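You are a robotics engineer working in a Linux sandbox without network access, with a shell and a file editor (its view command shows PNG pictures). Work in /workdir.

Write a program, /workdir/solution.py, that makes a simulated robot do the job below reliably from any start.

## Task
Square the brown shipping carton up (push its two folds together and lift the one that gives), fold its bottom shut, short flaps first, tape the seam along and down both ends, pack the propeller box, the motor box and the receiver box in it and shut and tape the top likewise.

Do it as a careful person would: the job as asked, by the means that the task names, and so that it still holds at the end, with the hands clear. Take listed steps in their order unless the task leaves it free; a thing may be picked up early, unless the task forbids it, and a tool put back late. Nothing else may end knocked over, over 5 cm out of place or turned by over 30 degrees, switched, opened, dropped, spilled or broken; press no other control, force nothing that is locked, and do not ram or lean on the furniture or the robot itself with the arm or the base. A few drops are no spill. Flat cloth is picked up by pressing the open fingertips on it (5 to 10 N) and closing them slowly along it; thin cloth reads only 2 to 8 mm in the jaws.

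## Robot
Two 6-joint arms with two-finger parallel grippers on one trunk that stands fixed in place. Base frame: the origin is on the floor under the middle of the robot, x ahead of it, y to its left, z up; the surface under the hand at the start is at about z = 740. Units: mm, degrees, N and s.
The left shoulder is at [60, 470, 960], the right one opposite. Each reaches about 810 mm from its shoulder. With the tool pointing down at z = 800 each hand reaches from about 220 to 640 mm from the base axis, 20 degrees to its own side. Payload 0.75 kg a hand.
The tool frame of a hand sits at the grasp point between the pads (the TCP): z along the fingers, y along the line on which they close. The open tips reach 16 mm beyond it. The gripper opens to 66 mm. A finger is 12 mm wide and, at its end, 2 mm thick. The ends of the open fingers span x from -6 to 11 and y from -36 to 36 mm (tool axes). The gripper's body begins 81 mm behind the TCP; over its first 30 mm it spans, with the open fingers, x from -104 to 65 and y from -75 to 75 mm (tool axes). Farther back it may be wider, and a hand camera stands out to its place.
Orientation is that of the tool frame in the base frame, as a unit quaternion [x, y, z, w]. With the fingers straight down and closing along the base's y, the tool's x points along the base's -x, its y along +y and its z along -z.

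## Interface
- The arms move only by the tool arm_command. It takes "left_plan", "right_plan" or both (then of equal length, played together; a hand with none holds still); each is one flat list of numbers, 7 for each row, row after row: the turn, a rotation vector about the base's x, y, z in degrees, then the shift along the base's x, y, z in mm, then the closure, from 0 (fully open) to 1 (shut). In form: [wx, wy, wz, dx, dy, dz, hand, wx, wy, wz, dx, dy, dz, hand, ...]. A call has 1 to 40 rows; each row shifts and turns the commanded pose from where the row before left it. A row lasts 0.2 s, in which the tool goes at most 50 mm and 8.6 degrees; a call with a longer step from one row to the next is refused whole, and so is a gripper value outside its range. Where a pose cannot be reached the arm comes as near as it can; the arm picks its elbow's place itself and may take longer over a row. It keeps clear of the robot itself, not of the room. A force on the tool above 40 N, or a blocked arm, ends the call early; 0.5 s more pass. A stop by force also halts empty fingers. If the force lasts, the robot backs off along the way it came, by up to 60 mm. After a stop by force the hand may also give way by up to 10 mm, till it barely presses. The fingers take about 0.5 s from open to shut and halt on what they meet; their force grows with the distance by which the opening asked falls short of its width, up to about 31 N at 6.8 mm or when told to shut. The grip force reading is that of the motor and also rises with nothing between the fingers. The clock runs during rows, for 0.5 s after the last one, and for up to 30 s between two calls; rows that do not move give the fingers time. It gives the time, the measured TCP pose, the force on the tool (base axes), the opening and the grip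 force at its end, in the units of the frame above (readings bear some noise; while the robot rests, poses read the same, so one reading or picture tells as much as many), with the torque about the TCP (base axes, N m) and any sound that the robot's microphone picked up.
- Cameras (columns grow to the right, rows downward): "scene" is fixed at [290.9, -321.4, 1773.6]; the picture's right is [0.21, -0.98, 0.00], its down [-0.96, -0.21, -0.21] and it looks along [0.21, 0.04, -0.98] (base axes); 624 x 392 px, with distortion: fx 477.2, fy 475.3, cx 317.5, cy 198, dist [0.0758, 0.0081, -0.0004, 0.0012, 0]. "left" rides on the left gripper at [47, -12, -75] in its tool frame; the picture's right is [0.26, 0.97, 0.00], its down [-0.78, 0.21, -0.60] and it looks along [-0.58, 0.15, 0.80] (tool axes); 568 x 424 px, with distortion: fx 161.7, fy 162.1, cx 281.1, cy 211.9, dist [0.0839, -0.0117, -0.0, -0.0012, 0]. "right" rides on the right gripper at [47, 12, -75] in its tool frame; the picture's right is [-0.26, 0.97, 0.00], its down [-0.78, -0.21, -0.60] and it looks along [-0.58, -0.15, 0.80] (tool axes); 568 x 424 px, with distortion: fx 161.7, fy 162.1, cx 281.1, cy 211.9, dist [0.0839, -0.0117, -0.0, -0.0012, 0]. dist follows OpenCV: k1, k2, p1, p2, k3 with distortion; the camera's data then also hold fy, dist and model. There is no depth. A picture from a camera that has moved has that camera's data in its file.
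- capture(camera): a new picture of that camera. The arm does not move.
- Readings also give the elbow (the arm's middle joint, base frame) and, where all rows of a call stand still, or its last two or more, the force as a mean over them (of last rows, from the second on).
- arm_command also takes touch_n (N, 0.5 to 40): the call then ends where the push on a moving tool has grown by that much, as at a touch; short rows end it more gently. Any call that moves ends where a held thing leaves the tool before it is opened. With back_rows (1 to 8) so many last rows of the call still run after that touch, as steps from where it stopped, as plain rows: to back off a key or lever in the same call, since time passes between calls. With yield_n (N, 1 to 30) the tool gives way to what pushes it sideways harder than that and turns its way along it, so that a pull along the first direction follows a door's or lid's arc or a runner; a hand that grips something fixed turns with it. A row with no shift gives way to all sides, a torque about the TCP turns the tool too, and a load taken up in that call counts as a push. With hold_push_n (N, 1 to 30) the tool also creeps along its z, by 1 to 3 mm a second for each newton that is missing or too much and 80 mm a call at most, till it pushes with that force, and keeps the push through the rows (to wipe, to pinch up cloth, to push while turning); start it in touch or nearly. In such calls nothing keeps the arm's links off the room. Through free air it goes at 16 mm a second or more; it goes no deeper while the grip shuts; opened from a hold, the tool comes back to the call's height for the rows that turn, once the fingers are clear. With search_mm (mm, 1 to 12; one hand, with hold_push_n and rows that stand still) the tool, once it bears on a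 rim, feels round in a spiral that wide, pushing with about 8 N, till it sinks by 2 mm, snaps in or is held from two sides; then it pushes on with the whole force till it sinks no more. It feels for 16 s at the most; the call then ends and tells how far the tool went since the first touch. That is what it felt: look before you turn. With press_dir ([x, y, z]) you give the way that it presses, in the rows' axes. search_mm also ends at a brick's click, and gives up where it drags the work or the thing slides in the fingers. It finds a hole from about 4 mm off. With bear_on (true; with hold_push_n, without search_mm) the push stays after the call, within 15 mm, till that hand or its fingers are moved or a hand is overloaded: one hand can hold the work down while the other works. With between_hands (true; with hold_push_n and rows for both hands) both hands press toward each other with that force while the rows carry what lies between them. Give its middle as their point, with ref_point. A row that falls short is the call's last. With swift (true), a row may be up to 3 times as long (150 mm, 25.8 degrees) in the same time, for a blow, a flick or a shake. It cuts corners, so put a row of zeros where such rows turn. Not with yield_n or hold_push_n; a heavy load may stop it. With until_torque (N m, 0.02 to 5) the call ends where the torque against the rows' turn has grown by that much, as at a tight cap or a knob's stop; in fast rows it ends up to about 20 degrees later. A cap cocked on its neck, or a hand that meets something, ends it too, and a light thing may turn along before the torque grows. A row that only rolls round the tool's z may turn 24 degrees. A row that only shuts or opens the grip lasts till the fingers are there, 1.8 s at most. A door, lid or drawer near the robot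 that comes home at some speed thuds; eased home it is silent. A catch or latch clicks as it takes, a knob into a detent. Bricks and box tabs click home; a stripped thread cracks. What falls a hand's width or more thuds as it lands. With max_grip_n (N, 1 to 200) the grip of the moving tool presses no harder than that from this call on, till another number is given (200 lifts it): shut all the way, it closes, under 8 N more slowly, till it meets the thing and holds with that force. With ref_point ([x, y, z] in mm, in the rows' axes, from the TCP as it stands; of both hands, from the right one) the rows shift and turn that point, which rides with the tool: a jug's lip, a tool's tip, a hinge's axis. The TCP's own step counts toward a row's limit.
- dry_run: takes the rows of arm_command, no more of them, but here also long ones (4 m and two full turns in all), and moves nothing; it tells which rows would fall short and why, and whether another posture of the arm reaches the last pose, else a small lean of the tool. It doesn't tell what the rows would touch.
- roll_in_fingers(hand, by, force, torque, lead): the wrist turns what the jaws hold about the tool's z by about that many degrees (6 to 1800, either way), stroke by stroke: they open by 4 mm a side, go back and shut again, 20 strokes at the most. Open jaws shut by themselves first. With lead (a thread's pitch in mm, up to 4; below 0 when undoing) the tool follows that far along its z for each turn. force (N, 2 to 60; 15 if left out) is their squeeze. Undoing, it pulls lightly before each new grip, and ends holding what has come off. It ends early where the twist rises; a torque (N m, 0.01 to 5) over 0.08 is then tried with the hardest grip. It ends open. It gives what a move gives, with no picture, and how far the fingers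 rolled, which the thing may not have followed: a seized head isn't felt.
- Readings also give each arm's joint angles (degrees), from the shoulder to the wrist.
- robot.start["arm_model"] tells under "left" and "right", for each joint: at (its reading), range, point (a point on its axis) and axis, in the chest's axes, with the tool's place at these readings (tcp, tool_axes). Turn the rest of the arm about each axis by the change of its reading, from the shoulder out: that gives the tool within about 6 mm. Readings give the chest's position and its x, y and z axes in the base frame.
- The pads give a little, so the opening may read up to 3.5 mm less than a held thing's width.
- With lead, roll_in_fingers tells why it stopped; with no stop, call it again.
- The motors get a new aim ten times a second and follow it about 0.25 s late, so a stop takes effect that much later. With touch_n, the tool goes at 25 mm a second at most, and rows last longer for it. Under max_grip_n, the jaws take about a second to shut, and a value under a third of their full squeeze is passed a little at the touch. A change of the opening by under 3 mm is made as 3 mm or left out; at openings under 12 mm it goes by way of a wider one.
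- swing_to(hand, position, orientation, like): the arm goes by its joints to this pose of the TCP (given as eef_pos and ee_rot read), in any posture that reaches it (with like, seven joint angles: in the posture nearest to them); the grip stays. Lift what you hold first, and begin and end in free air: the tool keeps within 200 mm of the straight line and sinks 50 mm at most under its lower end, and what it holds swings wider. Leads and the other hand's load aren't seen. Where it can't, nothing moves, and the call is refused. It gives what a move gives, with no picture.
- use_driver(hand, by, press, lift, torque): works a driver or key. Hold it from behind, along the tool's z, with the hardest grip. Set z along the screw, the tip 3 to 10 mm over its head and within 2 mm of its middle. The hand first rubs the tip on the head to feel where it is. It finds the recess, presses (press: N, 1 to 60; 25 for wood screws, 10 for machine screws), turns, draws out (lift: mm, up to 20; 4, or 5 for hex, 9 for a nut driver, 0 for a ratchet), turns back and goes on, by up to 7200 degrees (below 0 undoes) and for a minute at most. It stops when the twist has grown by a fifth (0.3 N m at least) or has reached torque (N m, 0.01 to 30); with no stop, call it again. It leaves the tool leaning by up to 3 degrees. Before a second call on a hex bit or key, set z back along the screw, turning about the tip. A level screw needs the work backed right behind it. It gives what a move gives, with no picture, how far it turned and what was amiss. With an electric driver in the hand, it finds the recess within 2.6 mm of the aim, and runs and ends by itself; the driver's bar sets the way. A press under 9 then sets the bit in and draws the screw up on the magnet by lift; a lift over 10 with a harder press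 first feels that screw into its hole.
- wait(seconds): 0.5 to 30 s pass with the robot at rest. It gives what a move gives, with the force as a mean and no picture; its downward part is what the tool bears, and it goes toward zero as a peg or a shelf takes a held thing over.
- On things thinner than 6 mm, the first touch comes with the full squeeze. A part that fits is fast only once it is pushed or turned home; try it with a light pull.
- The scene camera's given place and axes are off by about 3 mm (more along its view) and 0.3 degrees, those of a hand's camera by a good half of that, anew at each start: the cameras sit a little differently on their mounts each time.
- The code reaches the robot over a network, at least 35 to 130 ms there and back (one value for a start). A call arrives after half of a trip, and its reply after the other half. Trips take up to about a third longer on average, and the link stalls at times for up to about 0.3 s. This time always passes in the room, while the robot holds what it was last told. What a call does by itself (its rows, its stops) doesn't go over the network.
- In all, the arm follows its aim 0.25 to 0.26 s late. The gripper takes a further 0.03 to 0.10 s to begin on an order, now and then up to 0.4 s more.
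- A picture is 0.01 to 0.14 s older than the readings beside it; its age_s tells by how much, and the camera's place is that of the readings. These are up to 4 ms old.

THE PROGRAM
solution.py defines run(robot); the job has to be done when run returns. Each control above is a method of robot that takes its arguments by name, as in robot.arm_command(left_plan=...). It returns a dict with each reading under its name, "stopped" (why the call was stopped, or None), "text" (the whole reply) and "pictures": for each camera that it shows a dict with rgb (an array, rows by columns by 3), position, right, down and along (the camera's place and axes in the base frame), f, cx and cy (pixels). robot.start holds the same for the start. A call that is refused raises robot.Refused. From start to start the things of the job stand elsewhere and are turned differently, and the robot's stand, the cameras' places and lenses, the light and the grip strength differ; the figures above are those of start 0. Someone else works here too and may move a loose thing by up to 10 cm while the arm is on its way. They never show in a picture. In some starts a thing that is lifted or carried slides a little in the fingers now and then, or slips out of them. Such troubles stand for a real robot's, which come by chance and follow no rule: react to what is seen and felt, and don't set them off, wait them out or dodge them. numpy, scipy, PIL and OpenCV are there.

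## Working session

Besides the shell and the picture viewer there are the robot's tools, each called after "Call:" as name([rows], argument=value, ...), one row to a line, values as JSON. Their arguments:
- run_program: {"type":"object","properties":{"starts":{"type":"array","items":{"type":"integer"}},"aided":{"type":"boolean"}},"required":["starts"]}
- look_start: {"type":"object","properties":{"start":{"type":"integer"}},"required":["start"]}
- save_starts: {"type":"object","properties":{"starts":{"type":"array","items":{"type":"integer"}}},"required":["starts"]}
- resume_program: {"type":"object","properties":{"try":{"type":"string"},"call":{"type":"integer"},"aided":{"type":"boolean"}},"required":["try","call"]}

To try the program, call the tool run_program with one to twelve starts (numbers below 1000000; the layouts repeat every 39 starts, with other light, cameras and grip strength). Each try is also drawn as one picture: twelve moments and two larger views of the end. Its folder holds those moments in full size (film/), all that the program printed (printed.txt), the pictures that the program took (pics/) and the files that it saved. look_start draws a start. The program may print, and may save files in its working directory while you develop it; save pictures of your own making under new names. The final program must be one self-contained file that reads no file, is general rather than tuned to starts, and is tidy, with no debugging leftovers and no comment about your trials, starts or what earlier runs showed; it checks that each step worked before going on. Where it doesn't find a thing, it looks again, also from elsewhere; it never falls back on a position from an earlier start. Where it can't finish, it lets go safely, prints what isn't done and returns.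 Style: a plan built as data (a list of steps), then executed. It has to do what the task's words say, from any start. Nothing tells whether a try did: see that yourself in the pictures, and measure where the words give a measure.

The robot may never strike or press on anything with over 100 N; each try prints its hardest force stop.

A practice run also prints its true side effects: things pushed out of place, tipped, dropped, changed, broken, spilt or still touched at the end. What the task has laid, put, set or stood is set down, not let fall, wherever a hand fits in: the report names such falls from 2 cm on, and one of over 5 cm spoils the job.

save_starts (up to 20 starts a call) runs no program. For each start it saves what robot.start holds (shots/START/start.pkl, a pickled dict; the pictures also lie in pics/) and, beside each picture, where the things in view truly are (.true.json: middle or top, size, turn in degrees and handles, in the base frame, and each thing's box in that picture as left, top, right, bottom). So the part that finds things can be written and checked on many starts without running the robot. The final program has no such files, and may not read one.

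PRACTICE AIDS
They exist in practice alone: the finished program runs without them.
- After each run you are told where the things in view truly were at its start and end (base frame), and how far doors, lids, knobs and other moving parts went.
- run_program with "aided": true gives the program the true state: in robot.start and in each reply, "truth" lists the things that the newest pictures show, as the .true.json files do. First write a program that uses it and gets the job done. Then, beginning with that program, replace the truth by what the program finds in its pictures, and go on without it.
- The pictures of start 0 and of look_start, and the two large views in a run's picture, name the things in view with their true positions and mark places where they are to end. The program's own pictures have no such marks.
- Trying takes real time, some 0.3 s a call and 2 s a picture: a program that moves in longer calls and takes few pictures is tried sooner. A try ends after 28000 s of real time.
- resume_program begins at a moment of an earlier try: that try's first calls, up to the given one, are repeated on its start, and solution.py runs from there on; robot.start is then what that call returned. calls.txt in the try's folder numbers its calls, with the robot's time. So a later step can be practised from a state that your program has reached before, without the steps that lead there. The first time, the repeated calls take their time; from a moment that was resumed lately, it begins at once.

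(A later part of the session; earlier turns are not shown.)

```bash
cd /workdir && sed -n 1,420p dev/job.py
```

```text
from eye import *  #D
# ---------------------------------------------------------------- poses and ways

SIDE = {"left": 1, "right": -1}
AWAY = {hand: (A([240, 440 * SIDE[hand], 1050.0]), leaning(X, 10, Y)) for hand in HANDS}
BOX_LOOKOUTS = [(290, 190), (400, 220), (270, 90), (300, 330)]
GUN_LOOKOUTS = [(290, -570), (330, -400), (330, -700)]
CARTON_LOOKOUTS = [(270, -230), (380, -330)]
INSIDE_LOOKOUTS = [(340, 40), (390, 70)]


def lookout(x, y):
    """A pose from which a hand's camera looks down on the table."""
    return A([x, y, 1000.0]), leaning(X, -20, Y), 0


def survey_poses(hand, middle, gaze, count=5):
    """Poses on the hand's own side that show it the flat carton, with the wrist set as differently as may be."""
    rng, options = np.random.default_rng(0), []
    while len(options) < 40:
        p = rng.uniform([250, 140, 900], [390, 240, 990]) * [1, SIDE[hand], 1] + max(middle[1], -230) * Y
        toward = turn(Z * rng.uniform(-60, 60)) @ level(middle - SHOULDER[hand])
        R = leaning(toward, rng.uniform(0, 55), turn(Z * rng.uniform(-100, 100)) @ np.cross(Z, toward))
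        if R @ gaze @ unit(middle - p) > 0.87 and ease(hand, p, R) > 12:
            options.append((inverse(hand, p, R), p, R))
    chosen = options[:1]
    while len(chosen) < count:
        chosen.append(max(options, key=lambda o: min(norm((o[0] - c[0]) * [2, 2, 2, 1, 2, 0.7]) for c in chosen)))
    return [pose[1:] for pose in sorted(chosen, key=lambda c: c[0][5])]


def pressing(spot, yaw, lean, width=SPAN):
    """Pose in which both fingertips stand on a spot, leaning toward a bearing."""
    R = leaning(heading(yaw), lean, heading(yaw + 90))
    return at(spot - TIP * R[:, 2], spot[2] + lowest(R, width)), R, 1 - width / SPAN


def reaching(hand, spot, width=SPAN, yaw=None):
    """The pose for pressing on a spot that leans away from the shoulder no more than the reach asks."""
    yaw = bearing(spot - SHOULDER[hand]) if yaw is None else yaw
    return max((pressing(spot, yaw, lean, width) for lean in range(0, 65, 5)), key=lambda pose: min(ease(hand, *pose[:2]), 12))


# Where along the carton the hands pinch its long bottom flaps, how far from the crease, and how they are fanned there.
BACK_AT, FRONT_AT, PINCH, BACK_FAN, FRONT_FAN = 175, 88, 78, 4, 28


def flap_grip(hinge, axes, outward, bend, fan, reach):
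    """Pose for pinching a long bottom flap; outward is +1 for the back one and -1 for the front one."""
    u, n, h = axes.T
    k, s = cs(bend)
    along, normal = -k * n + outward * s * h, s * n + outward * k * h
    k, s = cs(fan)
    return hinge + reach * along, tool(-k * along - outward * s * u, -normal)


HAND_BODY = A([block((-28, 28), (-69, 69), (-81, -60)), block((-35, 35), (-78, 78), (-105, -81)),
               block((-104, -30), (-22, 22), (-145, -100)), block((35, 65), (-27, 27), (-100, -65)),
               block((-32, 32), (-35, 35), (-215, -105))])
FINGERS = A([block((-8, 12), (-42, 42), (-20, 16)), block((-22, 22), (-60, 60), (-60, -20))])
HAND_SKIN = skin(HAND_BODY)


def room(hand, p, R, solids):
    """How well a pose keeps clear of the arm's limits and the hand's body of the solids; below 0 it won't do."""
    worth = ease(hand, p, R)
    if worth < 0:
        return worth
    return min(worth, distance(p + HAND_SKIN @ R.T, np.concatenate([solids, FURNITURE])) - 6)


def limb(hand, q, load):
    """The solids of a forearm and its hand with what it holds."""
    p, R = forward(hand, q)
    forearm = A([block((-30, 30), (-30, 30), (-FOREARM, 0))])
    return np.concatenate([placed(np.concatenate([HAND_BODY, FINGERS, *load]), p, R),
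                           placed(forearm, p - HAND * R[:, 2], turn(Z * q[0]) @ turn(Y * (q[1] + q[2])))])


def route(hand, start, end, load, solids):
    """Joint angles to pass through so that the arm gets from start to end clear of the solids."""
    index, weights, _ = rim(limb(hand, start, load), 30)

    def gap(q):
        return distance(np.einsum("ni,nij->nj", weights, limb(hand, q, load)[index]), solids)

    def clear(a, b, need=30):
        count = int(abs((b - a) * [1, 1, 1, 0.6, 0.6, 0.3]).max() / 2.5) + 2
        for q in rng.permutation(np.linspace(a, b, count)):
            if gap(q) < min(need, *(0.8 * g + norm((q - e)[:5]) / 3 for e, g in ends)):
                return False
        return True

    rng, ends = np.random.default_rng(0), [(q, gap(q)) for q in (start, end)]
    if clear(start, end):
        return [end]
    for need, spread in product((30, 12), np.linspace(0.3, 2.5, 300)):
        vias = np.linspace(start, end, 4)[1:3] + spread * (rng.normal(size=(2, 6)) * 7 + rng.normal(size=6) * 10 - [0, 12, 0, 0, 0, 0])
        way = [start, *vias, end]
        if all(q[4] > 15 and ease(hand, *forward(hand, q)) > 0 for q in vias) and all(clear(a, b, need) for a, b in zip(way, way[1:])):
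            return way[1:]
    raise Trouble(f"the {hand} hand finds no free way")


def wall_lookouts(hand, mount, spot, outward, solids):
    """Poses, the best first, in which a hand's camera sees a spot on a wall above its fingers."""
    place, axes = mount
    options = []
    for swing, rise, reach, roll in product((0, -25, 25, -50, 50), (20, 35, 50), (140, 190), range(0, 360, 30)):
        back = -slant(bearing(-outward) + swing, 90 - rise)
        R = turn(roll * back) @ tool(-back, Z) @ tool(axes @ [0, -0.5, 1], Y).T
        eye = spot + reach * back
        p = eye - R @ place
        if ease(hand, p, R) > 10 and entry(solids, eye, A([spot + 4 * outward - 20 * Z - eye]))[0] > 1:
            free = distance(skin(limb(hand, inverse(hand, p, R), []), 30), solids)
            if free > 15:
                options.append((min(free, 30) + 15 * back @ outward, p, R))
    return [option[1:] for option in sorted(options, key=lambda option: -option[0])]


def slant(yaw, lean):
    k, s = cs(lean)
    return s * heading(yaw) - k * Z


GUN_GRIP = A([-53, -18, -6.0])
GUN_TOOL = tool(slant(0, 50), -Y)
GUN = A([block((-154, -24), (-29, -5), (-18, 18)), block((-18, 93), (-48, 63), (-29, 25)), block((93, 154), (-63, -15), (-29, 25))])


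def gun_way(place, spin):
    """Over the gun, at its handle, and up with it; the hand is turned by spin about the handle."""
    p, axes = at(place, GUN_HEIGHT - 7) + turn(Z * place[2]) @ [GUN_GRIP[0] + 1, -17, 0], turn(Z * (place[2] + spin))
    return [(p + axes @ [ahead, 0, up], axes @ tool(slant(0, lean), -Y)) for ahead, up, lean in (
        (-20, 90, 35), (0, 0, 35), (5, 50, 35), (20, 100, 42), (60, 200, 54))]


def easy_gun_way(place):
    """The way to the gun with the least spin that keeps the forearm's roll within its range, or None."""
    for spin in range(0, 27, 3):
        way = gun_way(place, spin)
        if all(ease("right", *pose) > 5 and inverse("right", *pose)[3] > 0 for pose in way):
            return way
    return None


def handy_gun_place(place):
    """The nearest place at which the gun can be taken up with ease."""
    steps = sorted(A(list(product(range(-160, 161, 20), range(-160, 161, 20), range(-90, 91, 6)))), key=lambda step: apart(step, 0 * step))
    doubts = (10, 10, -6), (10, -10, 6)
    return next((goal for goal in place + steps if goal[0] > 380 and all(easy_gun_way(goal + doubt) for doubt in doubts)), place)


def handle_grip(place, lean):
    """Pose for holding the gun's handle from above."""
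    axes = turn(Z * place[2])
    return at(place, GUN_HEIGHT - 5) + axes @ [-62, -17, 0], axes @ tool(slant(0, lean), Y)


def gun_pose(roller, travel, pitch, grip=GUN_GRIP, hand=GUN_TOOL):
    k, s = cs(pitch)
    axes = np.column_stack([-k * travel - s * Z, k * Z - s * travel, np.cross(Z, travel)])
    return roller + axes @ (grip - ROLLER), axes @ hand


# The roller's way over the carton: along the seam, above the top, the gun's pitch, the push along and the push up.
START_WALL = [(-135, -43, 88, 6, 0), (-135, -26, 84, 6, 0), (-135, -8, 76, 5, 0), (-133, 6, 68, 2.5, 0),
              (-116, 14, 61, 1.5, 0), (-106, 9, 60, 2, -5), (-94, 9, 60, 3, -8.5), (-90, 9, 60, 0, -3)]
SEAM = [(-80, 9, 52, 3, -8), (-50, 9, 42, 3, -7.5), (-15, 9, 38, 3, -7.5), (20, 9, 36, 3, -7.5), (52, 9, 34, 3, -7.5),
        (80, 9, 31, 3, -6.5), (95, 10, 29, 2.5, -5), (106, 11, 27, 2, -2)]
CORNER = [(124, 9, 25, 0, -2), (137, 0, 23, -1, -1), (130, -10, 22, -5.5, -1)]
WIDE_CORNER = [(150, -2, 23, 0, 0), (147, -14, 22, 0, -1), (130, -14, 22, -5.5, -1)]
END_WALL = [(127, -24, 22, -7, -1), (127, -38, 22, -7, -1)]
CUT = [(129, -37, 34, -7, 0), (134, -37, 45, -7, 0), (138, -37, 56, -7, 0), (143, -37, 68, -6, 0)]


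def wall_grips(place, height, roll, push=0, gap=0):
    """Both hands' open fingertips on the long walls, rolled about the line between them."""
    across, grips = heading(place[2] + 90), {}
    for hand, side in SIDE.items():
        inward = side * across
        R = turn(roll * across) @ tool(inward, np.cross(inward, Z)) @ turn(-9 * cs(roll)[0] * Y)
        grips[hand] = at(place, height) - (SHORT / 2 + BOARD + gap) * inward - R @ [3.5, 0, TIP], R, 0, push * inward
    return grips


def box_grip(foot, yaw, size, lean, along):
    """Pose for holding a box whose underside's middle is at foot; the camera is on the side away from yaw."""
    axes = turn(Z * yaw)
    return foot + axes @ [along, 0, size[2] - 8], axes @ tool(slant(0, lean), Y)


def drags(hand, size, place):
    """Ways to draw a box toward the left shoulder, by its end or from behind: first and last pose, closure, pull, merit."""
    foot = at(place, TABLE)
    home, out = bearing(SHOULDER["left"] - foot), level(foot - SHOULDER[hand])
    for yaw, lean in product((place[2], place[2] + 180), (20, 30, 40, 45, 50)):
        p, R = box_grip(foot, yaw, size, lean, 22 - size[0] / 2)
        for swing, length in product((0, 25, 50), (60, 110)):
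            pull = length * heading(home + swing)
            yield (p, R), (p + pull, R), 0, pull, 3
        R, end = (leaning(out, angle, np.cross(Z, out)) for angle in (lean, lean - 18))
        normal = heading(yaw + 90)
        beyond, pull = size[1] / 2 + 15 + 8 * (R[:, 2] @ normal) / -R[2, 2], -85 * normal
        for along in (-34, -17, 0, 17, 34):
            tips = foot + along * heading(yaw) + beyond * normal + (size[2] - 8) * Z
            yield (tips - R @ [3.5, 0, TIP], R), (tips + pull - 6 * Z - end @ [3.5, 0, TIP], end), 0.9, pull, -abs(along) / 10


# The boxes go across the middle of the carton, two below and one on top, so that the short flaps can swing past them.
# For each: the hand's lean and how far from the box's middle it holds, then the box's way (along, across, up).
PACKING = {"receiver box": ((14, 31), [(-10, -20, 205), (-25, -24, 50), (-25, -24, 7)]),
           "propeller box": ((25, 46), [(12, 0, 205), (33, 3, 60), (33, 7, 12), (24.5, 7, 8)]),
           "motor box": ((15, 20), [(4, -10, 205), (4, -10, 65), (4, -10, 41)])}
PLAIN_GRIPS = [(10, 0), (0, 0), (20, 0), (30, 0), (30, -20), (40, -24)]


def apart(a, b, period=360):
    """How far two places differ, a degree counting as 2 mm."""
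    return math.hypot(*(a[:2] - b[:2]), 2 * wrap(a[2] - b[2], period))


def together(stages):
    return {hand: [stage[hand] for stage in stages] for hand in HANDS}


# Where both hands reach the carton for each kind of work, and how that place moves with each mm the table stands farther off.
STATIONS = {"flat": ((431, 35, -88), (1, 0)), "short flaps": ((352, 30, -131), (0.5, 0.6)), "seam": ((370, -100, 160), (0.8, 0)),
            "turning": ((400, -30, 180), (0.3, 0)), "packing": ((380, 0, 180), (0.6, 0))}
NUDGE = 42
CARTON_DOUBT = (20, 20, 8, 10, 8, 8, 8, 8)


# ---------------------------------------------------------------- the job

class Job:
    """What is known of the scene, the steps of the work and their checks."""

    def __init__(self, robot):
        self.robot, self.body = robot, Body(robot)
        self.eyes = Eyes(robot, self.body)
        self.flat = self.carton = self.gun = self.leaflet = None  # where the things were last seen
        self.boxes, self.parked = {}, set()
        self.loads = {hand: [] for hand in HANDS}  # the solids that each hand carries, in its axes
        self.held = self.put = self.gun_home = self.edges = self.top = None
        self.upright = self.stroked = self.handled = False
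        self.ahead, self.nudged, self.drift, self.slip = 0, 0, 0, np.zeros(6)

    def station(self, name):
        place, drift = STATIONS[name]
        place = place + self.ahead * A([*drift, 0])
        if self.carton is not None:
            place[2] = self.carton[2] + wrap(place[2] - self.carton[2])
        return place

    def rim_middle(self):
        return at(self.carton, TABLE + 2 * HINGE_LONG + (0 if self.upright else FLAP))

    def fixtures(self):
        return FURNITURE if self.leaflet is None else np.concatenate([FURNITURE, leaflet(self.leaflet)])

    def obstacles(self, but=None):
        parts = [self.fixtures()]
        if self.flat is not None:
            parts.append(blank(self.flat) if self.carton is None else standing(self.carton, self.upright))
        parts += [lying(BOXES[name].size, place) for name, place in self.boxes.items() if name != but]
        if self.gun is not None and not self.loads["right"]:
            parts.append(placed(GUN, at(self.gun, GUN_HEIGHT), turn(Z * self.gun[2])))
        return np.concatenate(parts)

    def travel(self, within=9, **goals):
        """Take the hands to far poses, one after the other, round whatever is in the way."""
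        body = self.body
        for hand, (p, R, *rest) in goals.items():
            other = HANDS[hand == "left"]
            solids = np.concatenate([self.obstacles(), limb(other, body[other].q, self.loads[other])])
            way = route(hand, body[hand].aim, body[hand].solve(p, R, None), self.loads[hand], solids)
            body.go(**{hand: [(*forward(hand, q), *rest[:1]) for q in way]}, by_joints=True, within=within)

    def approach(self, within=9, **goals):
        """Take the hands to the carton, and make sure that it is still there when they arrive."""
        place = self.carton
        self.travel(within, **goals)
        arms = np.concatenate([limb(hand, self.body[hand].q, self.loads[hand]) for hand in HANDS])
        fit = match(lambda values: standing(values, self.upright), place, CARTON_DOUBT, [(self.eyes.look(), 0, 0)],
                    windows=(20, 14, 10, 6, 4, 3, 2), hiding=arms)
        print('    glimpse', fit.values[:4] - place[:4], round(fit.share, 2))  #D
        if fit.share < 0.5 or apart(fit.values, place) > 14:
            self.withdraw(*goals)
            if apart(self.see_carton(), place) > 12:
                raise Trouble("the carton has been moved")
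            self.travel(within, **goals)

    def withdraw(self, *hands):
        """Take hands out of the way and out of the scene camera's view."""
        self.travel(**{hand: AWAY[hand] for hand in hands if norm(self.body[hand].p - AWAY[hand][0]) > 40}, within=99)

    def recover(self):
        """After trouble: ease off, get clear, and set down whatever is still held."""
        body = self.body
        for hand in HANDS:
            arm = body[hand]
            if arm.width < 12:
                self.unload(hand)
            if norm(arm.p - AWAY[hand][0]) < 40:
                continue
            grip = None if self.loads[hand] else max(0, 1 - (arm.width + 22) / SPAN)
            ways = [(arm.p, arm.R, grip, NO_PUSH)], [(arm.p + 50 * Z - 25 * arm.R[:, 2],)], [(arm.p + 50 * Z,)]
            for way in ways:
                with suppress(Trouble):
                    body.move(**{hand: way}, speed=12, hold=2)
                    if way is not ways[0]:
                        break
        if self.loads["left"]:
            self.set_down()
        if self.loads["right"]:
            self.return_gun()
        self.withdraw(*HANDS)

    def unload(self, hand):
        self.loads[hand], self.body[hand].weight, self.body[hand].point = [], (NO_PUSH, NO_PUSH), NO_PUSH

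    # ------------------------------------------------------------ looking

    def views(self, first, hand, places):
        """Pictures to search in, each taken only if the ones before didn't do: from where a hand is, then from elsewhere."""
        if first:
            yield self.eyes.look(first)
        self.withdraw(*(h for h in HANDS if not self.loads[h] and not self.body[h].push.any()))
        yield self.eyes.look()
        for place in places:
            try:
                self.travel(**{hand: lookout(*place)}, within=99)
            except Trouble:
                continue
            yield self.eyes.look(hand)

    def see_blank(self):
        for view in self.views(None, "right", CARTON_LOOKOUTS):
            place = find_blank(view)
            print('   blank', place, self.robot.truth.get('c', {}).get('centre'), self.robot.truth.get('c', {}).get('yaw'))  #D
            if place is not None:
                self.flat = place
                return place
        raise Trouble("the flat carton is not in sight")

    def see_carton(self, spread=CARTON_DOUBT):
        for view in self.views(None, "right", CARTON_LOOKOUTS):
            fit = find_carton(view, self.carton, spread, self.upright)
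            print('   carton', fit.values, round(fit.share, 2))  #D
            if fit.share > 0.5:
                self.carton = fit.values
                return fit.values
        raise Trouble("the carton does not stand as it should")

    def see_box(self, name, hand, *first):
        for view in chain(first, self.views(hand, "left", BOX_LOOKOUTS)):
            place = find_box(BOXES[name], view, self.boxes.get(name), self.fixtures())
            print('   box', name, place, [self.robot.truth.get(name, {}).get(k) for k in ('centre', 'yaw')])  #D
            if place is not None:
                self.boxes[name] = place
                return place
        raise Trouble(f"the {name} is not in sight")

    def see_gun(self, hand, *first):
        for view in chain(first, self.views(hand, "right", GUN_LOOKOUTS)):
            place, share = find_gun(view)
            print('   gun', place, round(share, 2), [self.robot.truth.get('red tape gun', {}).get(k) for k in ('centre', 'yaw')])  #D
            if share > 0.5:
                if self.gun is None or (not self.handled and apart(place, self.gun) > 40):
                    self.gun_home = place
                self.gun, self.handled = place, False
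                return place
        raise Trouble("the tape gun is not in sight")

    def calibrate(self):
        """Show the flat carton to all cameras, to learn how far the readings of the joints are off."""
        body, eyes = self.body, self.eyes
        body.go(**AWAY, by_joints=True, within=99)
        flat, scene = self.see_blank(), eyes.look()
        middle = at(flat, TABLE) + SHORT / 2 * heading(flat[2])
        shots = {hand: [] for hand in HANDS}
        for left, right in zip(*(survey_poses(hand, middle, eyes.mounts[hand][1][:, 2]) for hand in HANDS)):
            body.go(left=left, right=right, by_joints=True, within=99)
            for hand in HANDS:
                shots[hand].append((eyes.look(hand), body[hand].q))
        eyes.calibrate(scene, shots, flat)

    def survey(self):
        body, eyes = self.body, self.eyes
        body.go(left=lookout(*BOX_LOOKOUTS[0]), right=lookout(*GUN_LOOKOUTS[0]), by_joints=True, within=99)
        left, right = eyes.look("left"), eyes.look("right")
        body.go(**AWAY, by_joints=True, within=99)
        scene = eyes.look()
        near, side = np.transpose([table_edges(view) for view in (scene, left, right)])
        self.edges, self.leaflet = (np.median(near), min(side[:2])), find_leaflet(scene)
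        self.ahead = np.clip(self.edges[0] - 260, 0, 40)
        print('   edges', near, side, 'leaflet', self.leaflet)  #D
        self.see_blank()
        self.see_gun(None, right, scene)
        for name in BOXES:
            self.see_box(name, None, scene, left)

    def cramped(self):
        """By how much the leaflet's foot stands nearer than the flat carton's far edge will lie."""
        if self.leaflet is None:
            return 0
        foot = at(self.leaflet, 0) + np.outer(np.linspace(-215, 215, 44), heading(self.leaflet[2]))
        return max(0, STATIONS["flat"][0][0] + self.ahead + 144 - foot[foot[:, 1] > -260, 0].min(initial=999))

    def make_room(self):
        """Ease the leaflet back, by well under 5 cm and only once, where it leaves too little room."""
        body, way = self.body, min(self.cramped() - 8, NUDGE - self.nudged)
        if way > 6:
            back = heading(self.leaflet[2] + 90)
            p, R, grip = pressing(at(self.leaflet, TABLE + 22) + 12 * back, self.leaflet[2] + 90, 20)
            self.travel(right=(p - 20 * back + 40 * Z, R, grip), within=5)
            body.go(right=(p - 12 * back,), speed=12)
            self.nudged, self.leaflet = self.nudged + way, self.leaflet + way * back
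            body.move(right=(p + way * back,), speed=5)
```

```bash
cd /workdir && sed -n 420,760p dev/job.py
```

```text
            body.move(right=(p + way * back,), speed=5)
            body.move(right=body.shift("right", 40 * Z - 20 * back), speed=15)
            self.withdraw("right")
            seen = find_leaflet(self.eyes.look())
            print('   leaflet', self.leaflet, seen, self.robot.truth.get('leaflet'))  #D
            if seen is not None:
                self.leaflet = seen

    def roomy(self):
        return self.cramped() < 55

    # ------------------------------------------------------------ boxes

    def draw_near(self, name):
        """Drag a box that lies too far off to be lifted."""
        body, size, place = self.body, BOXES[name].size, self.boxes[name]
        solids, away = self.obstacles(name), at(place, 960) - SHOULDER["left"]
        others, options = skin(solids[2:]), []
        for hand in HANDS:
            for first, last, grip, pull, merit in drags(hand, size, place):
                gain, free = norm(away) - norm(away + pull), min(room(hand, *first, solids), room(hand, *last, solids), 10)
                if gain > 30 and free > 1:
                    crowded = max(0, 15 - distance(others, lying(size, place + pull)))
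                    options.append((free + merit + gain / 15 - crowded, hand, first, last, grip, pull))
        if not options:
            raise Trouble(f"the {name} is out of reach")
        _, hand, (p, R), (end, end_axes), grip, pull = max(options, key=lambda option: option[0])
        print('   drag', hand, _, grip, pull)  #D
        self.travel(**{hand: (p + 60 * Z, R, 0)}, within=5)
        seen = self.see_box(name, hand)
        if apart(place, seen, 180) < 20 and norm(body[hand].p - p) < 80:
            off = at(seen - place, 0)
            body.go(**{hand: (p + off + 28 * Z, R, grip)}, speed=15, within=2)
            body.go(**{hand: (p + off,)}, speed=8, within=4)
            body.move(**{hand: (None, None, grip or 1)}, hold=2)
            body.move(**{hand: (end + off, end_axes)}, speed=12)
            body.move(**{hand: body.shift(hand, -0.1 * pull if grip else 0, grip)}, hold=2)
            body.move(**{hand: body.shift(hand, 60 * Z)}, speed=15)
            self.boxes[name] = seen + pull
            self.withdraw(hand)
            self.see_box(name, None)

    def grip_for(self, name, grips):
        """The best of these grips that the left hand can get on a box as it lies: yaw, lean and where along it. Or None."""
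        place, size, solids = self.boxes[name], BOXES[name].size, self.obstacles(name)
        worth, *grip = max((min(room("left", *box_grip(at(place, TABLE), yaw, size, *grip), solids), 14) - rank, yaw, *grip)
                           for yaw in (place[2], place[2] + 180) for rank, grip in enumerate(grips))
        return grip if worth > 3 else None

    def pick(self, name, grips):
        """Take a box up with the left hand."""
        body, size = self.body, BOXES[name].size
        if name not in self.boxes:
            self.see_box(name, None)
        for attempt in range(8):
            place, choice = self.boxes[name], self.grip_for(name, grips)
            if choice is None:
                (self.park if self.grip_for(name, PLAIN_GRIPS) else self.draw_near)(name)
                continue
            yaw, *grip = choice
            p, R = box_grip(at(place, TABLE), yaw, size, *grip)
            self.travel(left=(p + 70 * Z, R, 0), within=5)
            seen = self.see_box(name, "left")
            if apart(place, seen, 180) < 20 and (norm(body["left"].p - p) < 90 or attempt > 3):
                break
        else:
            raise Trouble(f"the left hand finds no grip on the {name}")
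        foot, yaw = at(seen, TABLE), yaw + wrap(seen[2] - place[2], 180)
        p, R = box_grip(foot, yaw, size, *grip)
        if norm(body["left"].p - p) > 110:
            self.travel(left=(p + 70 * Z, R, 0))
        body.go(left=(p + 30 * Z, R), speed=18, within=2)
        body.go(left=(p,), speed=10, within=99)
        if body["left"].p[2] > p[2] + 9:
            raise Trouble(f"the fingers came down on the {name}")
        body.move(left=(None, None, 1), hold=2)
        if abs(body["left"].width - size[1]) > 6:
            raise Trouble(f"the fingers missed the {name}")
        self.loads["left"] = [placed(parcel(size), R.T @ (foot - p), R.T @ turn(Z * yaw))]
        self.held = name, grip, A([*seen[:2], yaw])
        del self.boxes[name]
        body.move(left=(p + 70 * Z,), speed=18)

    def release(self):
        """Let go of a box that has been set down, and lift the hand off it."""
        body, name = self.body, self.held[0]
        if body["left"].width < BOXES[name].size[1] - 6:
            raise Trouble(f"the {name} is no longer in the fingers")
        body.move(left=(None, None, 0), hold=2)
        self.unload("left")
        body.move(left=body.shift("left", 70 * Z), speed=18)

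    def parking_place(self, size, grips):
        """The nearest free place at the table's left end, clear of the work, at which a box can be held with these grips."""
        (near, side), solids = self.edges, self.obstacles()
        start, row, others = max(near - 10, 235), min(side - 40, 290), skin(solids[2:])
        places = [A([x, y, 0]) for x in np.arange(start + size[0] / 2, 660, 4) for y in np.arange(row, side - 39, 10)]
        for place in sorted(places, key=lambda place: place[0] + 4 * place[1]):
            if distance(others, lying(np.add(size, (22, 50, 0)), place)) > 2 and all(
                    room("left", *box_grip(at(place, TABLE), 0, size, *grip), solids) > 4 for grip in grips):
                return place
        return None

    def set_down(self):
        """Park the box in the hand so that it can be taken up for packing; failing that, put it back where it was."""
        body, (name, grip, origin) = self.body, self.held
        place = self.parking_place(BOXES[name].size, (grip, PACKING[name][0]))
        p, R = box_grip(at(origin if place is None else place, TABLE), origin[2] if place is None else 0, BOXES[name].size, *grip)
        self.travel(left=(p + 65 * Z, R), within=5)
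        body.go(left=(p + 14 * Z,), speed=16, within=4)
        body.move(left=(p,), speed=5)
        self.release()
        self.boxes[name] = origin if place is None else place
        if place is not None:
            self.parked.add(name)

    def park(self, name):
        self.pick(name, PLAIN_GRIPS)
        self.set_down()

    def clear_table(self):
        for name in BOXES.keys() - self.boxes.keys():
            self.see_box(name, None)
        for name in sorted(BOXES.keys() - self.parked, key=lambda name: norm(at(self.boxes[name], 960) - SHOULDER["left"])):
            self.park(name)

    def table_clear(self):
        self.withdraw("left")
        for name in BOXES:
            if self.see_box(name, None)[1] < min(self.edges[1] - 40, 290) - 25:
                self.parked.discard(name)
        return len(self.parked) == len(BOXES)

    def pack(self, name):
        body, (grip, way) = self.body, PACKING[name]
        self.pick(name, [grip])
        yaw = self.carton[2]
        way = [box_grip(at(self.carton, TABLE) + turn(Z * yaw) @ step, yaw + 90, BOXES[name].size, *grip) for step in way]
        self.approach(left=way[0], within=4)
        body.go(left=way[1], speed=16, within=2)
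        body.move(left=way[2:], speed=5)
        if norm(body["left"].p - way[-1][0]) > 10:
            raise Trouble(f"the {name} does not go down into the carton")
        self.release()
        self.put = name
        body.move(left=way[0], speed=20)

    def packed(self, name):
        """Whether the box shows in the carton: by its colour or, under glare, as a patch where it was let go."""
        self.withdraw("left")
        place = self.see_carton()
        shares = (inside_shares(view, BOXES[name], place, PACKING[name][1][-1]) for view in self.views(None, "left", INSIDE_LOOKOUTS))
        return any(coloured > 0.3 or (name == self.put and covered > 0.8) for coloured, covered in shares)

    # ------------------------------------------------------------ squaring up

    def place_blank(self):
        """Drag the flat carton to where both hands reach it."""
        self.carton = None
        body, goal = self.body, self.station("flat") - min(self.cramped(), 18) * X
        for _ in range(4):
            if apart(self.see_blank(), goal) < 14:
                return
            places, solids = np.linspace(self.flat, goal, 5), self.obstacles()
            ways = [[pressing(at(place, TABLE + 12) + turn(Z * place[2]) @ [100, 25, 0], place[2] + swing, lean) for place in places]
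                    for lean in (10, 0, 20, 30) for swing in (90, 110, 130, 70, 50)]
            way = max(ways, key=lambda way: min(20, *(room("right", p, R, solids) for p, R, _ in way)))
            p, R, grip = way[0]
            self.travel(right=(p + 60 * Z, R, grip))
            body.go(right=(p + 10 * Z,), speed=18, within=4)
            body.move(right=[(p,), (p, None, None, -10 * Z)], speed=5)
            rise, push = (body["right"].p[2] - p[2]) * Z, 4 * unit(way[-1][0] - p) - 10 * Z
            body.move(right=[(p + rise, R, None, push) for p, R, _ in way], speed=14)
            body.move(right=[body.shift("right", 0, None, NO_PUSH), body.shift("right", 60 * Z)], speed=20)
            self.flat = goal
            self.withdraw("right")
        raise Trouble("the flat carton does not follow the fingers")

    def opening_grips(self, x, y, yaw, rise, lift, angle, back_bend, front_bend, pull):
        axes = carton_axes(yaw, rise)
        u, n, h = axes.T
        k, s = cs(angle)
        across = SHORT * (k * u + s * h)
        origin = at(A([x + self.ahead / 2, y, 0]) - across / 2, TABLE + lift + (HINGE_LONG + FLAP) * cs(rise)[1])
        hinge = origin - HINGE_LONG * n
        front = flap_grip(hinge + FRONT_AT * u + 2 * h, axes, -1, front_bend, FRONT_FAN, PINCH)
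        back = flap_grip(hinge + (BACK_AT - SHORT) * u + across + 5 * h, axes, 1, back_bend, BACK_FAN, PINCH)
        force = pull * (k * h - s * u)
        return (*front, None, -force), (*back, None, force)

    def catch_flap(self):
        """Hold the flat carton down, and get a finger under the flap of the wall that lies uppermost."""
        body = self.body
        origin, axes = at(self.flat, TABLE), carton_axes(self.flat[2])
        u, n, _ = axes.T
        spot, hold, _ = reaching("left", origin + 125 * u + 15 * n + 12 * Z)
        hinge = origin + BACK_AT * u - HINGE_LONG * n + 11 * Z
        R = flap_grip(hinge, axes, 1, np.interp(self.flat[0], (404, 425), (69, 62)), BACK_FAN, 0)[1]  # steeper near the robot's stand
        near_tip = TIP * R[:, 2] + SPAN / 2 * R[:, 1]
        start = at(hinge - (FLAP + 7) * n - near_tip, TABLE + lowest(R))
        body.go(left=(spot + 90 * Z, hold, 0), right=(start + 110 * Z, R, 0), by_joints=True, within=9)
        body.go(left=(spot + 10 * Z,), right=(start + 10 * Z,), within=4)
        body.move(left=[(spot,), (spot, None, None, -15 * Z)], right=[(start,), (start, None, None, -3 * Z)], speed=6)
        start[2] = body["right"].p[2]
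        body.move(left=(None, None, None, -15 * Z - 2 * n),
                  right=[(start + 2 * Z, None, None, NO_PUSH), (start + 8 * n + 3.5 * Z,), (start + 10 * n + 5 * Z, None, None, 3 * n)], speed=4)
        for bend, depth in ((10, 6), (25, 8), (40, 10), (55, 12), (66, 14)):
            k, s = cs(bend)
            edge = hinge + FLAP * (s * Z - k * n)
            push = 2.5 * (k * n - s * Z) + min(4, bend / 7) * (k * Z + s * n)
            body.move(left=(None, None, None, -15 * Z - (push @ n) * n), right=(edge + depth * R[:, 2] - near_tip, None, None, push), speed=9)
        p, R = flap_grip(hinge, axes, 1, 62, BACK_FAN, PINCH)
        body.move(right=(p, R, 1), speed=9, hold=2)
        self.robot.tr()  #D
        if body["right"].width < 1.5:
            raise Trouble("the flap slipped off the finger")

    def pull_open(self):
        """Raise the carton by that flap, take the opposite one, draw the walls apart and stand it on end."""
        body = self.body
        back_off = level(SHOULDER["left"] - body["left"].p)
        body.move(left=[body.shift("left", 0, None, NO_PUSH), body.shift("left", 30 * Z + 30 * back_off),
                        body.shift("left", 150 * Z + 130 * back_off)], right=body.shift("right", 0, None, NO_PUSH))
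        (p, R, *_), back = self.opening_grips(345, -85, -88, 45, 2, 2, 42, 0, 0)
        body.go(left=(p - 150 * R[:, 2], R, 0.45), by_joints=True, within=9)
        body.go(right=back, speed=20)
        body.go(left=(p - 55 * R[:, 2], R, 0.45))
        body.go(left=(p,), speed=12)
        body.move(left=(None, None, 1), hold=3)
        if min(body[hand].width for hand in HANDS) < 1.5:
            raise Trouble("the hands do not hold both flaps")
        stages = [self.opening_grips(*stage) for stage in (
            (338, -82, -92, 50, 10, 10, 35, 0, 1), (335, -80, -97, 55, 16, 20, 30, 0, 2), (335, -80, -105, 64, 20, 33, 27, 3, 3),
            (335, -80, -112, 72, 20, 45, 25, 5, 3), (340, -75, -121, 82, 20, 58, 22, 8, 3), (350, -70, -131, 90, 18, 75, 20, 10, 3),
            (360, -65, -142, 90, 18, 92, 20, 12, 3), (365, -60, -148, 90, 18, 104, 20, 12, 3), (370, -55, -140, 90, 16, 88, 20, 6, 1),
            (375, -50, -131, 90, 12, 74, 20, 2, 0), (375, -50, -131, 90, 1, 74, 20, 2, 0))]
        for part in (stages[:8], stages[8:]):
            body.move(left=[front for front, _ in part], right=[back for _, back in part], speed=12)
            self.robot.tr()  #D
        self.carton = A([375 + self.ahead / 2, -50, -131, 66, 0, 0, -23, 0])
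        body.move(left=(None, None, 0.5), right=(None, None, 0.5), hold=3)
        body.move(**{hand: body.shift(hand, -45 * body[hand].R[:, 2]) for hand in HANDS}, speed=15)
        body.go(**AWAY, by_joints=True, within=99)

    def stands(self):
        guess = A([375, -50, -131, 60, 0, 0, -23, 0.0]) if self.carton is None else self.carton
        fit = find_carton(self.eyes.look(), guess, CARTON_DOUBT, False)
        print('   stands', fit.values, round(fit.share, 2))  #D
        self.carton = fit.values if fit.share > 0.55 else None
        return self.carton is not None

    def fold_grips(self, middle, diagonal, angle, depth, width, push):
        k, s = cs(angle)
        across = A([LONG + SHORT * k, SHORT * s])
        e, bisector = heading(diagonal), heading(diagonal - bearing(across) + angle / 2)
        grips = {}
        for hand, side in SIDE.items():
            R = leaning(side * bisector, 65, np.cross(side * bisector, Z))
            tips = at(middle, TABLE + FLAP + HINGE_LONG) - side * (e * norm(across) / 2 - depth * bisector)
            grips[hand] = tips - TIP * R[:, 2], R, 1 - width / SPAN, side * push * e
        return grips

    def push_folds(self):
        """Push the two folds together, past square, till the carton springs back to square."""
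        body, end, goal = self.body, self.station("short flaps") + 36 * Z, 137
        for attempt in range(4):
            x, y, yaw, rest = self.carton[:4]
            if rest > 89.5:
                break
            k, s = cs(rest)
            start = A([x, y, yaw + bearing([LONG + SHORT * k, SHORT * s])])
            width = 24 + (rest - 63) * 0.6
            if attempt == 0:
                self.approach(**self.fold_grips(start, start[2], rest, -45, width, 0), within=5)
            body.go(**self.fold_grips(start, start[2], rest, -8, width, 0), speed=15, within=3)
            stages = []
            for share in np.linspace(0, 1, 6):
                angle = rest + share * (goal - rest)
                k, s = cs(angle)
                force = min(550, 16 * (angle - rest)) * math.hypot(LONG + SHORT * k, SHORT * s) / (LONG * SHORT * s)
                k, s = cs(angle / 2)
                reach, place = width / 2 / cs(rest / 2)[1] + share, start + share * (end - start)
                stages.append(self.fold_grips(place, place[2], angle, reach * k - 8, 2 * reach * s, force))
            body.move(**together(stages), speed=8)
            self.robot.tr()  #D
            body.move(**self.fold_grips(end, end[2], 88, -10, 48, 0), speed=10)
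            body.go(**self.fold_grips(end, end[2], 88, -45, 48, 0), speed=20, within=99)
            self.carton[:4] = *end[:2], end[2] - 35, 88
            self.carton = find_carton(self.eyes.look(), self.carton, CARTON_DOUBT, False).values
            print('   pushed', self.carton)  #D
            goal = min(goal + 91.5 - self.carton[3], 141)
        self.withdraw(*HANDS)

    def square_up(self):
        """A carton that is even a little askew would shear when its short flaps are pushed in."""
        station = self.station("short flaps")
        if self.carton[3] < 89 and max(self.carton[[5, 7]]) < 30:
            if apart(self.carton, station) > 125 or abs(self.carton[2] - station[2]) > 20:
                self.slide("short flaps")
            self.push_folds()

    def square(self):
        return 86 < self.see_carton()[3] < 98

    # ------------------------------------------------------------ flaps

    def fold_short(self):
        """Bend both short flaps in so far that they spring back to about level."""
        body, yaw, middle = self.body, self.carton[2], self.rim_middle() - HINGE_LONG * Z
        ways = {}
        for hand, side in SIDE.items():
            inward = side * heading(yaw)
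            hinge = middle - inward * LONG / 2 + HINGE_SHORT * Z + 3 * heading(yaw + 90)
            ways[hand] = []
            for bend, reach, lean in ((-12, 69, 25), (0, 69, 25), (15, 69, 25), (30, 69, 25), (45, 68, 25), (65, 65, 25), (85, 61, 25),
                                      (105, 57, 23), (130, 55, 15), (160, 55, 2)):
                k, s = cs(bend)
                normal = s * Z - k * inward
                R = leaning(inward, lean, heading(yaw - 90))
                tip = hinge + reach * (k * Z + s * inward) + (BOARD + 1 + 5.5 * abs(R[:, 0] @ normal)) * normal
                push = np.clip(bend / 35, 0, 1) * 240 / reach * (-normal - 0.6 * max(k, 0) * Z)
                ways[hand].append((tip - R @ [3.5, 0, TIP], R, 0, push))
        self.approach(**{hand: (way[0][0] + 37 * Z, way[0][1], way[0][2]) for hand, way in ways.items()})
        body.go(**{hand: way[0] for hand, way in ways.items()}, speed=20)
        for i in range(1, 6):
            body.move(**{hand: way[i] for hand, way in ways.items()}, speed=7)
            ahead = [side * heading(yaw) @ (body[hand].p - ways[hand][i][0]) for hand, side in SIDE.items()]
            if i == 3 and max(self.carton[[5, 7]]) < 15 and max(ahead) > 6 + 99 * self.robot.fake:
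                raise Trouble("a hand does not bear on its flap")
        body.move(**{hand: way[6:] for hand, way in ways.items()}, speed=9, hold=20)
        self.robot.tr()  #D
        if body.lag(*HANDS) < 16 + 99 * self.robot.fake:
            self.carton[[5, 7]] = 90
        body.move(**{hand: [(*way[8][:3], way[8][3] / 2), (*way[7][:3], NO_PUSH), way[6][:3], (way[6][0] + 75 * Z,)]
                     for hand, way in ways.items()}, speed=14)

    def short_flaps_down(self):
        return self.square() and min(self.carton[[5, 7]]) > 72

    def slide(self, station):
        """Take the open carton along the table by its back flap."""
```

```bash
cd /workdir && sed -n 760,1070p dev/job.py
```

```text
        """Take the open carton along the table by its back flap."""
        body, goal, height, bend = self.body, self.station(station), self.rim_middle()[2], -self.carton[6]
        if bend < -20 or (norm(self.carton[:2] - goal[:2]) < 12 and abs(self.carton[2] - goal[2]) < 3.5):
            return

        def grip(place, fan, reach=72):
            x, y, yaw = place
            hinge = A([x, y, height]) + (SHORT + BOARD) / 2 * heading(yaw + self.carton[3])
            return flap_grip(hinge, carton_axes(yaw, 90), 1, bend, fan, reach)

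        places = np.linspace(self.carton[:3], goal, 5)
        fan = max(range(0, 50, 5), key=lambda fan: min(25, *(ease("right", *grip(place, fan)) for place in places)) - fan / 20)
        self.approach(right=(*grip(places[0], fan, 112), 0))
        body.go(right=grip(places[0], fan), speed=15)
        body.move(right=(None, None, 1), hold=3)
        if body["right"].width < 1.5:
            raise Trouble("the fingers missed the flap")
        body.move(right=[grip(place, fan) for place in places[1:]], speed=16)
        body.move(right=(None, None, 0.3), hold=2)
        body.move(right=grip(goal, fan, 112), speed=20)
        self.carton[:3] = goal
        if apart(self.see_carton(), goal) > 25:
            raise Trouble("the carton did not follow the hand")

    def fold_long(self):
        """Fold the long flaps down; the left hand stays on them."""
        body, rim_middle, (yaw, _, front, _, back, _) = self.body, self.rim_middle(), self.carton[2:]
        self.top, across, self.stroked = rim_middle + BOARD * Z, heading(yaw + 90), False

        def on_flap(inward, bend, reach):
            k, s = cs(bend)
            normal = s * Z - k * inward
            return rim_middle + 42 * heading(yaw) - inward * SHORT / 2 + reach * (k * Z + s * inward) + BOARD * normal, normal

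        def left(bend, reach, force):
            spot, normal = on_flap(across, bend, reach)
            R = leaning(across, 42 + max(bend, 0) / 9, heading(yaw + 180))
            return spot + 16 * heading(yaw) + 6.5 * abs(R[:, 0] @ normal) * normal - R @ [3.5, 0, TIP], R, 0, -force * normal

        def right(bend, reach, force):
            spot, normal = on_flap(-across, bend, reach)
            R = leaning(-across, 42 - bend / 4, -across)
            return spot - R @ [3.5, 35, TIP], R, 0, -force * normal

        brace, start = left(0, -14, 0), right(back - 14, 66, 0)
        self.approach(left=(brace[0] - 40 * across, *brace[1:3]), right=(start[0] + 25 * unit(across + Z * (back > 0)), *start[1:3]))
        body.go(left=(brace[0] - 6 * across,), right=start, speed=20)
        body.move(left=brace, right=right(back - 3, 66, 0), speed=5)
        steps = [(back + 15, 66, 2.5), (back + 30, 66, 4.5)] if back < 0 else []
        steps += [step for step in ((35, 64, 5.5), (55, 62, 6), (75, 59, 6.5), (90, 57, 7)) if step[0] > back - 5]
        for part in filter(None, (steps[:3], steps[3:])):
            body.move(left=[left(0, -14, force * cs(bend)[0]) for bend, _, force in part], right=[right(*step) for step in part], speed=9)
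        hook, steps = right(90, 57, 10), [(15, 70, 2.5), (30, 70, 5), (45, 72, 5.5), (58, 80, 5), (70, 89, 4.5), (81, 95, 4.5), (90, 97, 5)]
        reach = np.interp(front, *np.transpose(steps)[:2])
        clear = [left(0, 90, 0)] if front > 20 else []
        body.move(left=[(brace[0] - 22 * across,), *clear, left(front - 14, reach, 0)], right=hook, speed=14)
        steps = [(front, reach, 0)] + [step for step in steps if step[0] > front - 3]
        for part in filter(None, (steps[:3], steps[3:5], steps[5:])):
            body.move(left=[left(*step) for step in part],
                      right=[(*hook[:3], hook[3] - force * cs(bend)[0] * across) for bend, _, force in part], speed=9)
            self.robot.tr()  #D
            if body.lag("left") > 22 + 99 * self.robot.fake:
                raise Trouble("the long flaps jam")
        body.move(left=(None, None, None, -13 * Z), right=(None, None, None, NO_PUSH))
        body.move(right=body.shift("right", 80 * Z + 40 * across), speed=20)
        self.carton[4:] = 90
        self.top[:2] = self.see_carton((8, 8, 3, 2, 0, 0, 0, 0))[:2]

    # ------------------------------------------------------------ taping

    def drag_gun(self, goal):
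        """Draw the gun along the table by its handle."""
        body, place, solids = self.body, self.gun, self.obstacles()
        lean = max(range(0, 35, 5), key=lambda lean: min(12, *(room("right", *handle_grip(end, lean), solids) for end in (place, goal))))
        p, R = handle_grip(place, lean)
        self.travel(right=(p + 80 * Z, R, 0), within=5)
        if apart(place, self.see_gun("right")) < 20:
            way = [handle_grip(step, lean) for step in np.linspace(self.gun, goal, 5)]
            self.travel(right=(way[0][0] + 70 * Z, way[0][1], 0), within=3)
            self.handled = True
            body.go(right=way[0], speed=12, within=4)
            body.move(right=(None, None, 1), hold=4)
            body.move(right=way[1:], speed=8)
            body.move(right=(None, None, 0), hold=3)
            body.move(right=body.shift("right", 80 * Z), speed=15)
            self.gun = goal
            self.see_gun("right")

    def take_gun(self):
        body, arm = self.body, self.body["right"]
        for _ in range(6):
            place, way = self.gun, easy_gun_way(self.gun)
            if way is None:
                self.drag_gun(handy_gun_place(place))
                continue
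            self.travel(right=(*way[0], 0), within=5)
            if apart(place, self.see_gun("right")) < 20 and easy_gun_way(self.gun):
                break
        else:
            raise Trouble("the right hand finds no grip on the tape gun")
        way = easy_gun_way(self.gun)
        self.travel(right=(*way[0], 0), within=2.5)
        self.handled = True
        body.go(right=way[1], speed=12)
        body.move(right=(None, None, 1), hold=4)
        if not 17 < arm.width < 30:
            raise Trouble("the fingers missed the gun's handle")
        arm.weight, arm.point = (-GUN_TOOL.T @ GUN_GRIP, 6 * Z), GUN_TOOL.T @ (ROLLER - GUN_GRIP)
        self.loads["right"], self.slip = [placed(GUN, -GUN_TOOL.T @ GUN_GRIP, GUN_TOOL.T)], np.zeros(6)
        body.move(right=way[2:], speed=9)
        self.feel_gun()

    def feel_gun(self):
        """See how the gun sits in the fingers. Returns where its roller is."""
        arm, view = self.body["right"], self.eyes.look("right")

        def pose(slip):
            axes = arm.R @ (turn(slip[3:]) @ GUN_TOOL).T
            return arm.p - axes @ (GUN_GRIP + slip[:3]), axes

        slip, share = max((match_gun(view, pose, guess, A([8, 1.5, 6, 4, 10, 5.0]), (40, 25, 12, 6, 3, 2))
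                           for guess in (self.slip, self.slip * [1, 1, 1, 0, 1, 0])), key=lambda fit: fit[1])
        if share > 0.15:
            self.slip = slip
        p, axes = pose(self.slip)
        self.robot.gun(p, axes, slip, share)  #D
        return p + axes @ ROLLER

    def roller_at(self, along, up, pitch, forward_push=0, upward_push=0):
        travel = heading(self.carton[2])
        roller = self.top + along * travel + up * Z + self.drift * np.cross(Z, travel)
        pose = gun_pose(roller, travel, pitch, GUN_GRIP + self.slip[:3], turn(self.slip[3:]) @ GUN_TOOL)
        return *pose, None, forward_push * travel + upward_push * Z

    def roll(self, way):
        """Lead the roller along a way, keeping it on the seam. Returns how far above the top it ends."""
        for step in way:
            self.body.move(right=self.roller_at(*step), speed=8)
            roller = self.feel_gun() - self.top
            self.drift -= 0.6 * roller @ heading(self.carton[2] + 90)
        return roller[2]

    def tape(self):
        """Up the far end, along the seam and down the near end in one stroke, while the left hand holds the carton."""
        body, along, across, self.drift = self.body, heading(self.carton[2]), heading(self.carton[2] + 90), 0
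        p, R, *_ = self.roller_at(-160, -43, 88)
        self.travel(right=(p + 130 * across + 40 * Z, R))
        body.go(right=(p,), speed=20, within=3)
        self.feel_gun()
        body.go(right=self.roller_at(-146, -43, 88), speed=8)
        self.roll(START_WALL)
        aside = -66 * across - 30 * along
        body.move(left=[body.shift("left", *step) for step in (
            (0, None, NO_PUSH), (18 * Z,), (18 * Z + aside,), (aside,), (aside, None, -14 * Z))], speed=14)
        if self.roll(SEAM + CORNER) > -3:
            self.roll(WIDE_CORNER)
        self.roll(END_WALL)
        for step in CUT:
            self.roll([step])
            if body.heard[-1:] == ["snap"]:
                break
        self.stroked = True
        p, R, *_ = self.roller_at(160, 50, 50)
        body.move(right=[self.roller_at(160, -30, 55), (p, R), (p + 130 * across + 20 * Z,)], speed=14)
        body.move(left=[body.shift("left", 0, None, NO_PUSH), body.shift("left", 60 * Z + aside / 2)], speed=20)

    def return_gun(self):
        body, place = self.body, self.gun_home if easy_gun_way(self.gun_home) else handy_gun_place(self.gun_home)
        way = easy_gun_way(place)
        self.travel(right=way[-1])
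        body.move(right=way[-2:0:-1], speed=9)
        self.unload("right")
        self.gun = place
        body.move(right=(None, None, 0.2), hold=3)
        body.move(right=way[0], speed=15)
        self.see_gun("right")

    def tidy_up(self):
        if not self.tidy():
            self.drag_gun(self.gun_home)

    def tidy(self):
        """Whether the gun lies as it was found. This leaves the hands clear."""
        off = self.see_gun(None) - self.gun_home
        return norm(off[:2]) < 25 and abs(off[2]) < 16

    def sealed(self):
        """Whether the long flaps stay shut under tape; without it they spring half open."""
        if min(self.see_carton()[[4, 6]]) > 78 and self.stroked and self.tape_shows():
            return True
        self.carton[[4, 6]] = self.carton[[4, 6]].clip(max=53)
        return False

    def tape_shows(self):
        """Whether the tape shows along the seam and down both ends."""
        top, along, across = self.rim_middle() + BOARD * Z, heading(self.carton[2]), heading(self.carton[2] + 90)
        shares = [taped(self.eyes.look(), top - 110 * along, along, across, 220)]
        for hand, side in SIDE.items():
            edge = top + side * (LONG / 2 + BOARD) * along
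            seen = []
            for pose in wall_lookouts(hand, self.eyes.mounts[hand], edge - 25 * Z, side * along, self.obstacles())[:9:4]:
                if min(shares) > 0.7 and max(seen, default=0) <= 0.7:
                    self.travel(**{hand: (*pose, 0)}, within=99)
                    seen.append(taped(self.eyes.look(hand), edge - 14 * Z, -Z, across, 20))
            shares.append(max(seen, default=1))
            self.withdraw(hand)
        print('    sealed', shares, self.robot.truth.get('red tape gun'))  #D
        return min(shares) > 0.7

    # ------------------------------------------------------------ turning over

    def turn_over(self):
        """Lift the carton between both hands, roll it over and set it down on its bottom."""
        body, place = self.body, self.carton[:3]
        station, end = self.station("turning"), self.station("packing")
        self.approach(**wall_grips(place, 856, 0, gap=40))
        body.go(**wall_grips(place, 856, 0, gap=6), speed=12)
        body.move(**together([wall_grips(place, 856, 0), wall_grips(place, 856, 0, 10)]), speed=3, hold=1)
        if body.lag(*HANDS) > 14 + 99 * self.robot.fake:
            raise Trouble("the carton is not between the hands")
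        body.move(**together([wall_grips(place, 885, 0, 10), wall_grips(station, 930, 0, 10)]), speed=14)
        body.move(**together([wall_grips(station, 930, roll, 10) for roll in range(15, 181, 15)]), speed=16)
        self.robot.tr()  #D
        self.upright, self.carton = True, A([*end, 180 - self.carton[3], 0, 0, 0, 0])
        body.move(**together([wall_grips(end, 840, 180, 10), wall_grips(end, 813, 180, 10)]), speed=10)
        body.move(**together([wall_grips(end, 813, 180), wall_grips(end, 822, 180, gap=40)]), speed=10)

    def turned(self):
        return self.square() and self.upright

    def spread_flaps(self):
        """Bend the long top flaps outward, to make way for the hand."""
        body, yaw, stages = self.body, self.carton[2], []
        for bend, reach, lean in ((-20, 68, 28), (-4, 68, 26), (13, 68, 24), (30, 66, 20), (45, 64, 16), (62, 62, 14)):
            k, s = cs(bend)
            stages.append({})
            for hand, side in SIDE.items():
                outward = -side * heading(yaw + 90)
                normal, R = s * Z - k * outward, leaning(-outward, lean, np.cross(outward, Z))
                tip = self.rim_middle() + BOARD * Z + SHORT / 2 * outward + reach * (k * Z + s * outward)
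                push = -np.clip(bend / 30, 0, 1) * 330 / reach * normal
                stages[-1][hand] = tip + 6 * abs(R[:, 0] @ normal) * normal - R @ [3.5, 0, TIP], R, 0, push
        self.approach(**{hand: (p + 45 * Z, R, 0) for hand, (p, R, *_) in stages[0].items()})
        body.go(**stages[0], speed=15)
        body.move(**together(stages[1:]), speed=9, hold=3)
        body.move(**{hand: [(*stages[3][hand][:3], NO_PUSH), stages[1][hand], (stages[1][hand][0] + 45 * Z,)] for hand in HANDS}, speed=14)
        self.carton[[4, 6]] = -31

    def flaps_spread(self):
        return max(self.see_carton()[[4, 6]]) < -18


# ---------------------------------------------------------------- the plan

# A stage is a list of steps and a check, each given as a method of Job with its arguments.
# A stage without a check is made of steps that raise Trouble where they fail.
Stage = namedtuple("Stage", "title steps check")
SEAL = [(Job.slide, "seam"), (Job.fold_long,), (Job.take_gun,), (Job.tape,), (Job.return_gun,)]
PLAN = [
    Stage("calibrate the arms", [(Job.calibrate,)], None),
    Stage("find the things", [(Job.survey,)], None),
    Stage("make room", [(Job.make_room,)], (Job.roomy,)),
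    Stage("set the boxes aside", [(Job.clear_table,)], (Job.table_clear,)),
    Stage("open the flat carton", [(Job.place_blank,), (Job.catch_flap,), (Job.pull_open,)], (Job.stands,)),
    Stage("square the carton up", [(Job.square_up,)], (Job.square,)),
    Stage("fold the bottom's short flaps", [(Job.slide, "short flaps"), (Job.square_up,), (Job.fold_short,)], (Job.short_flaps_down,)),
    Stage("shut and tape the bottom", SEAL, (Job.sealed,)),
    Stage("turn the carton over", [(Job.turn_over,)], (Job.turned,)),
    Stage("spread the top's long flaps", [(Job.spread_flaps,)], (Job.flaps_spread,)),
    *(Stage(f"pack the {name}", [(Job.slide, "packing"), (Job.pack, name)], (Job.packed, name)) for name in PACKING),
    Stage("fold the top's short flaps", [(Job.slide, "short flaps"), (Job.fold_short,)], (Job.short_flaps_down,)),
    Stage("shut and tape the top", SEAL, (Job.sealed,)),
    Stage("put the tape gun back and clear the hands", [(Job.tidy_up,)], (Job.tidy,)),
]
TRIES = 4


def perform(job, stage):
    """Do a stage till its check holds, TRIES times at most."""
    def call(method, *arguments):
        print('==', method.__name__, *arguments)  #D
        return method(job, *arguments)

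    troubled = False
    for _ in range(TRIES):
        try:
            if troubled:
                job.recover()
                if stage.check and call(*stage.check):
                    return True
            troubled = False
            for step in stage.steps:
                call(*step)
            if not stage.check or call(*stage.check):
                return True
            print(f"{stage.title}: it did not work")
        except (Trouble, job.robot.Refused) as trouble:
            print(f"{stage.title}: {trouble}")
            troubled = True
    return False


def run(robot):
    job = Job(robot)
    for index, stage in enumerate(PLAN):
        if not perform(job, stage):
            with suppress(Trouble, robot.Refused):
                job.recover()
            print("Not done:", "; ".join(left.title for left in PLAN[index:]))
            return
        print("Done:", stage.title)
```

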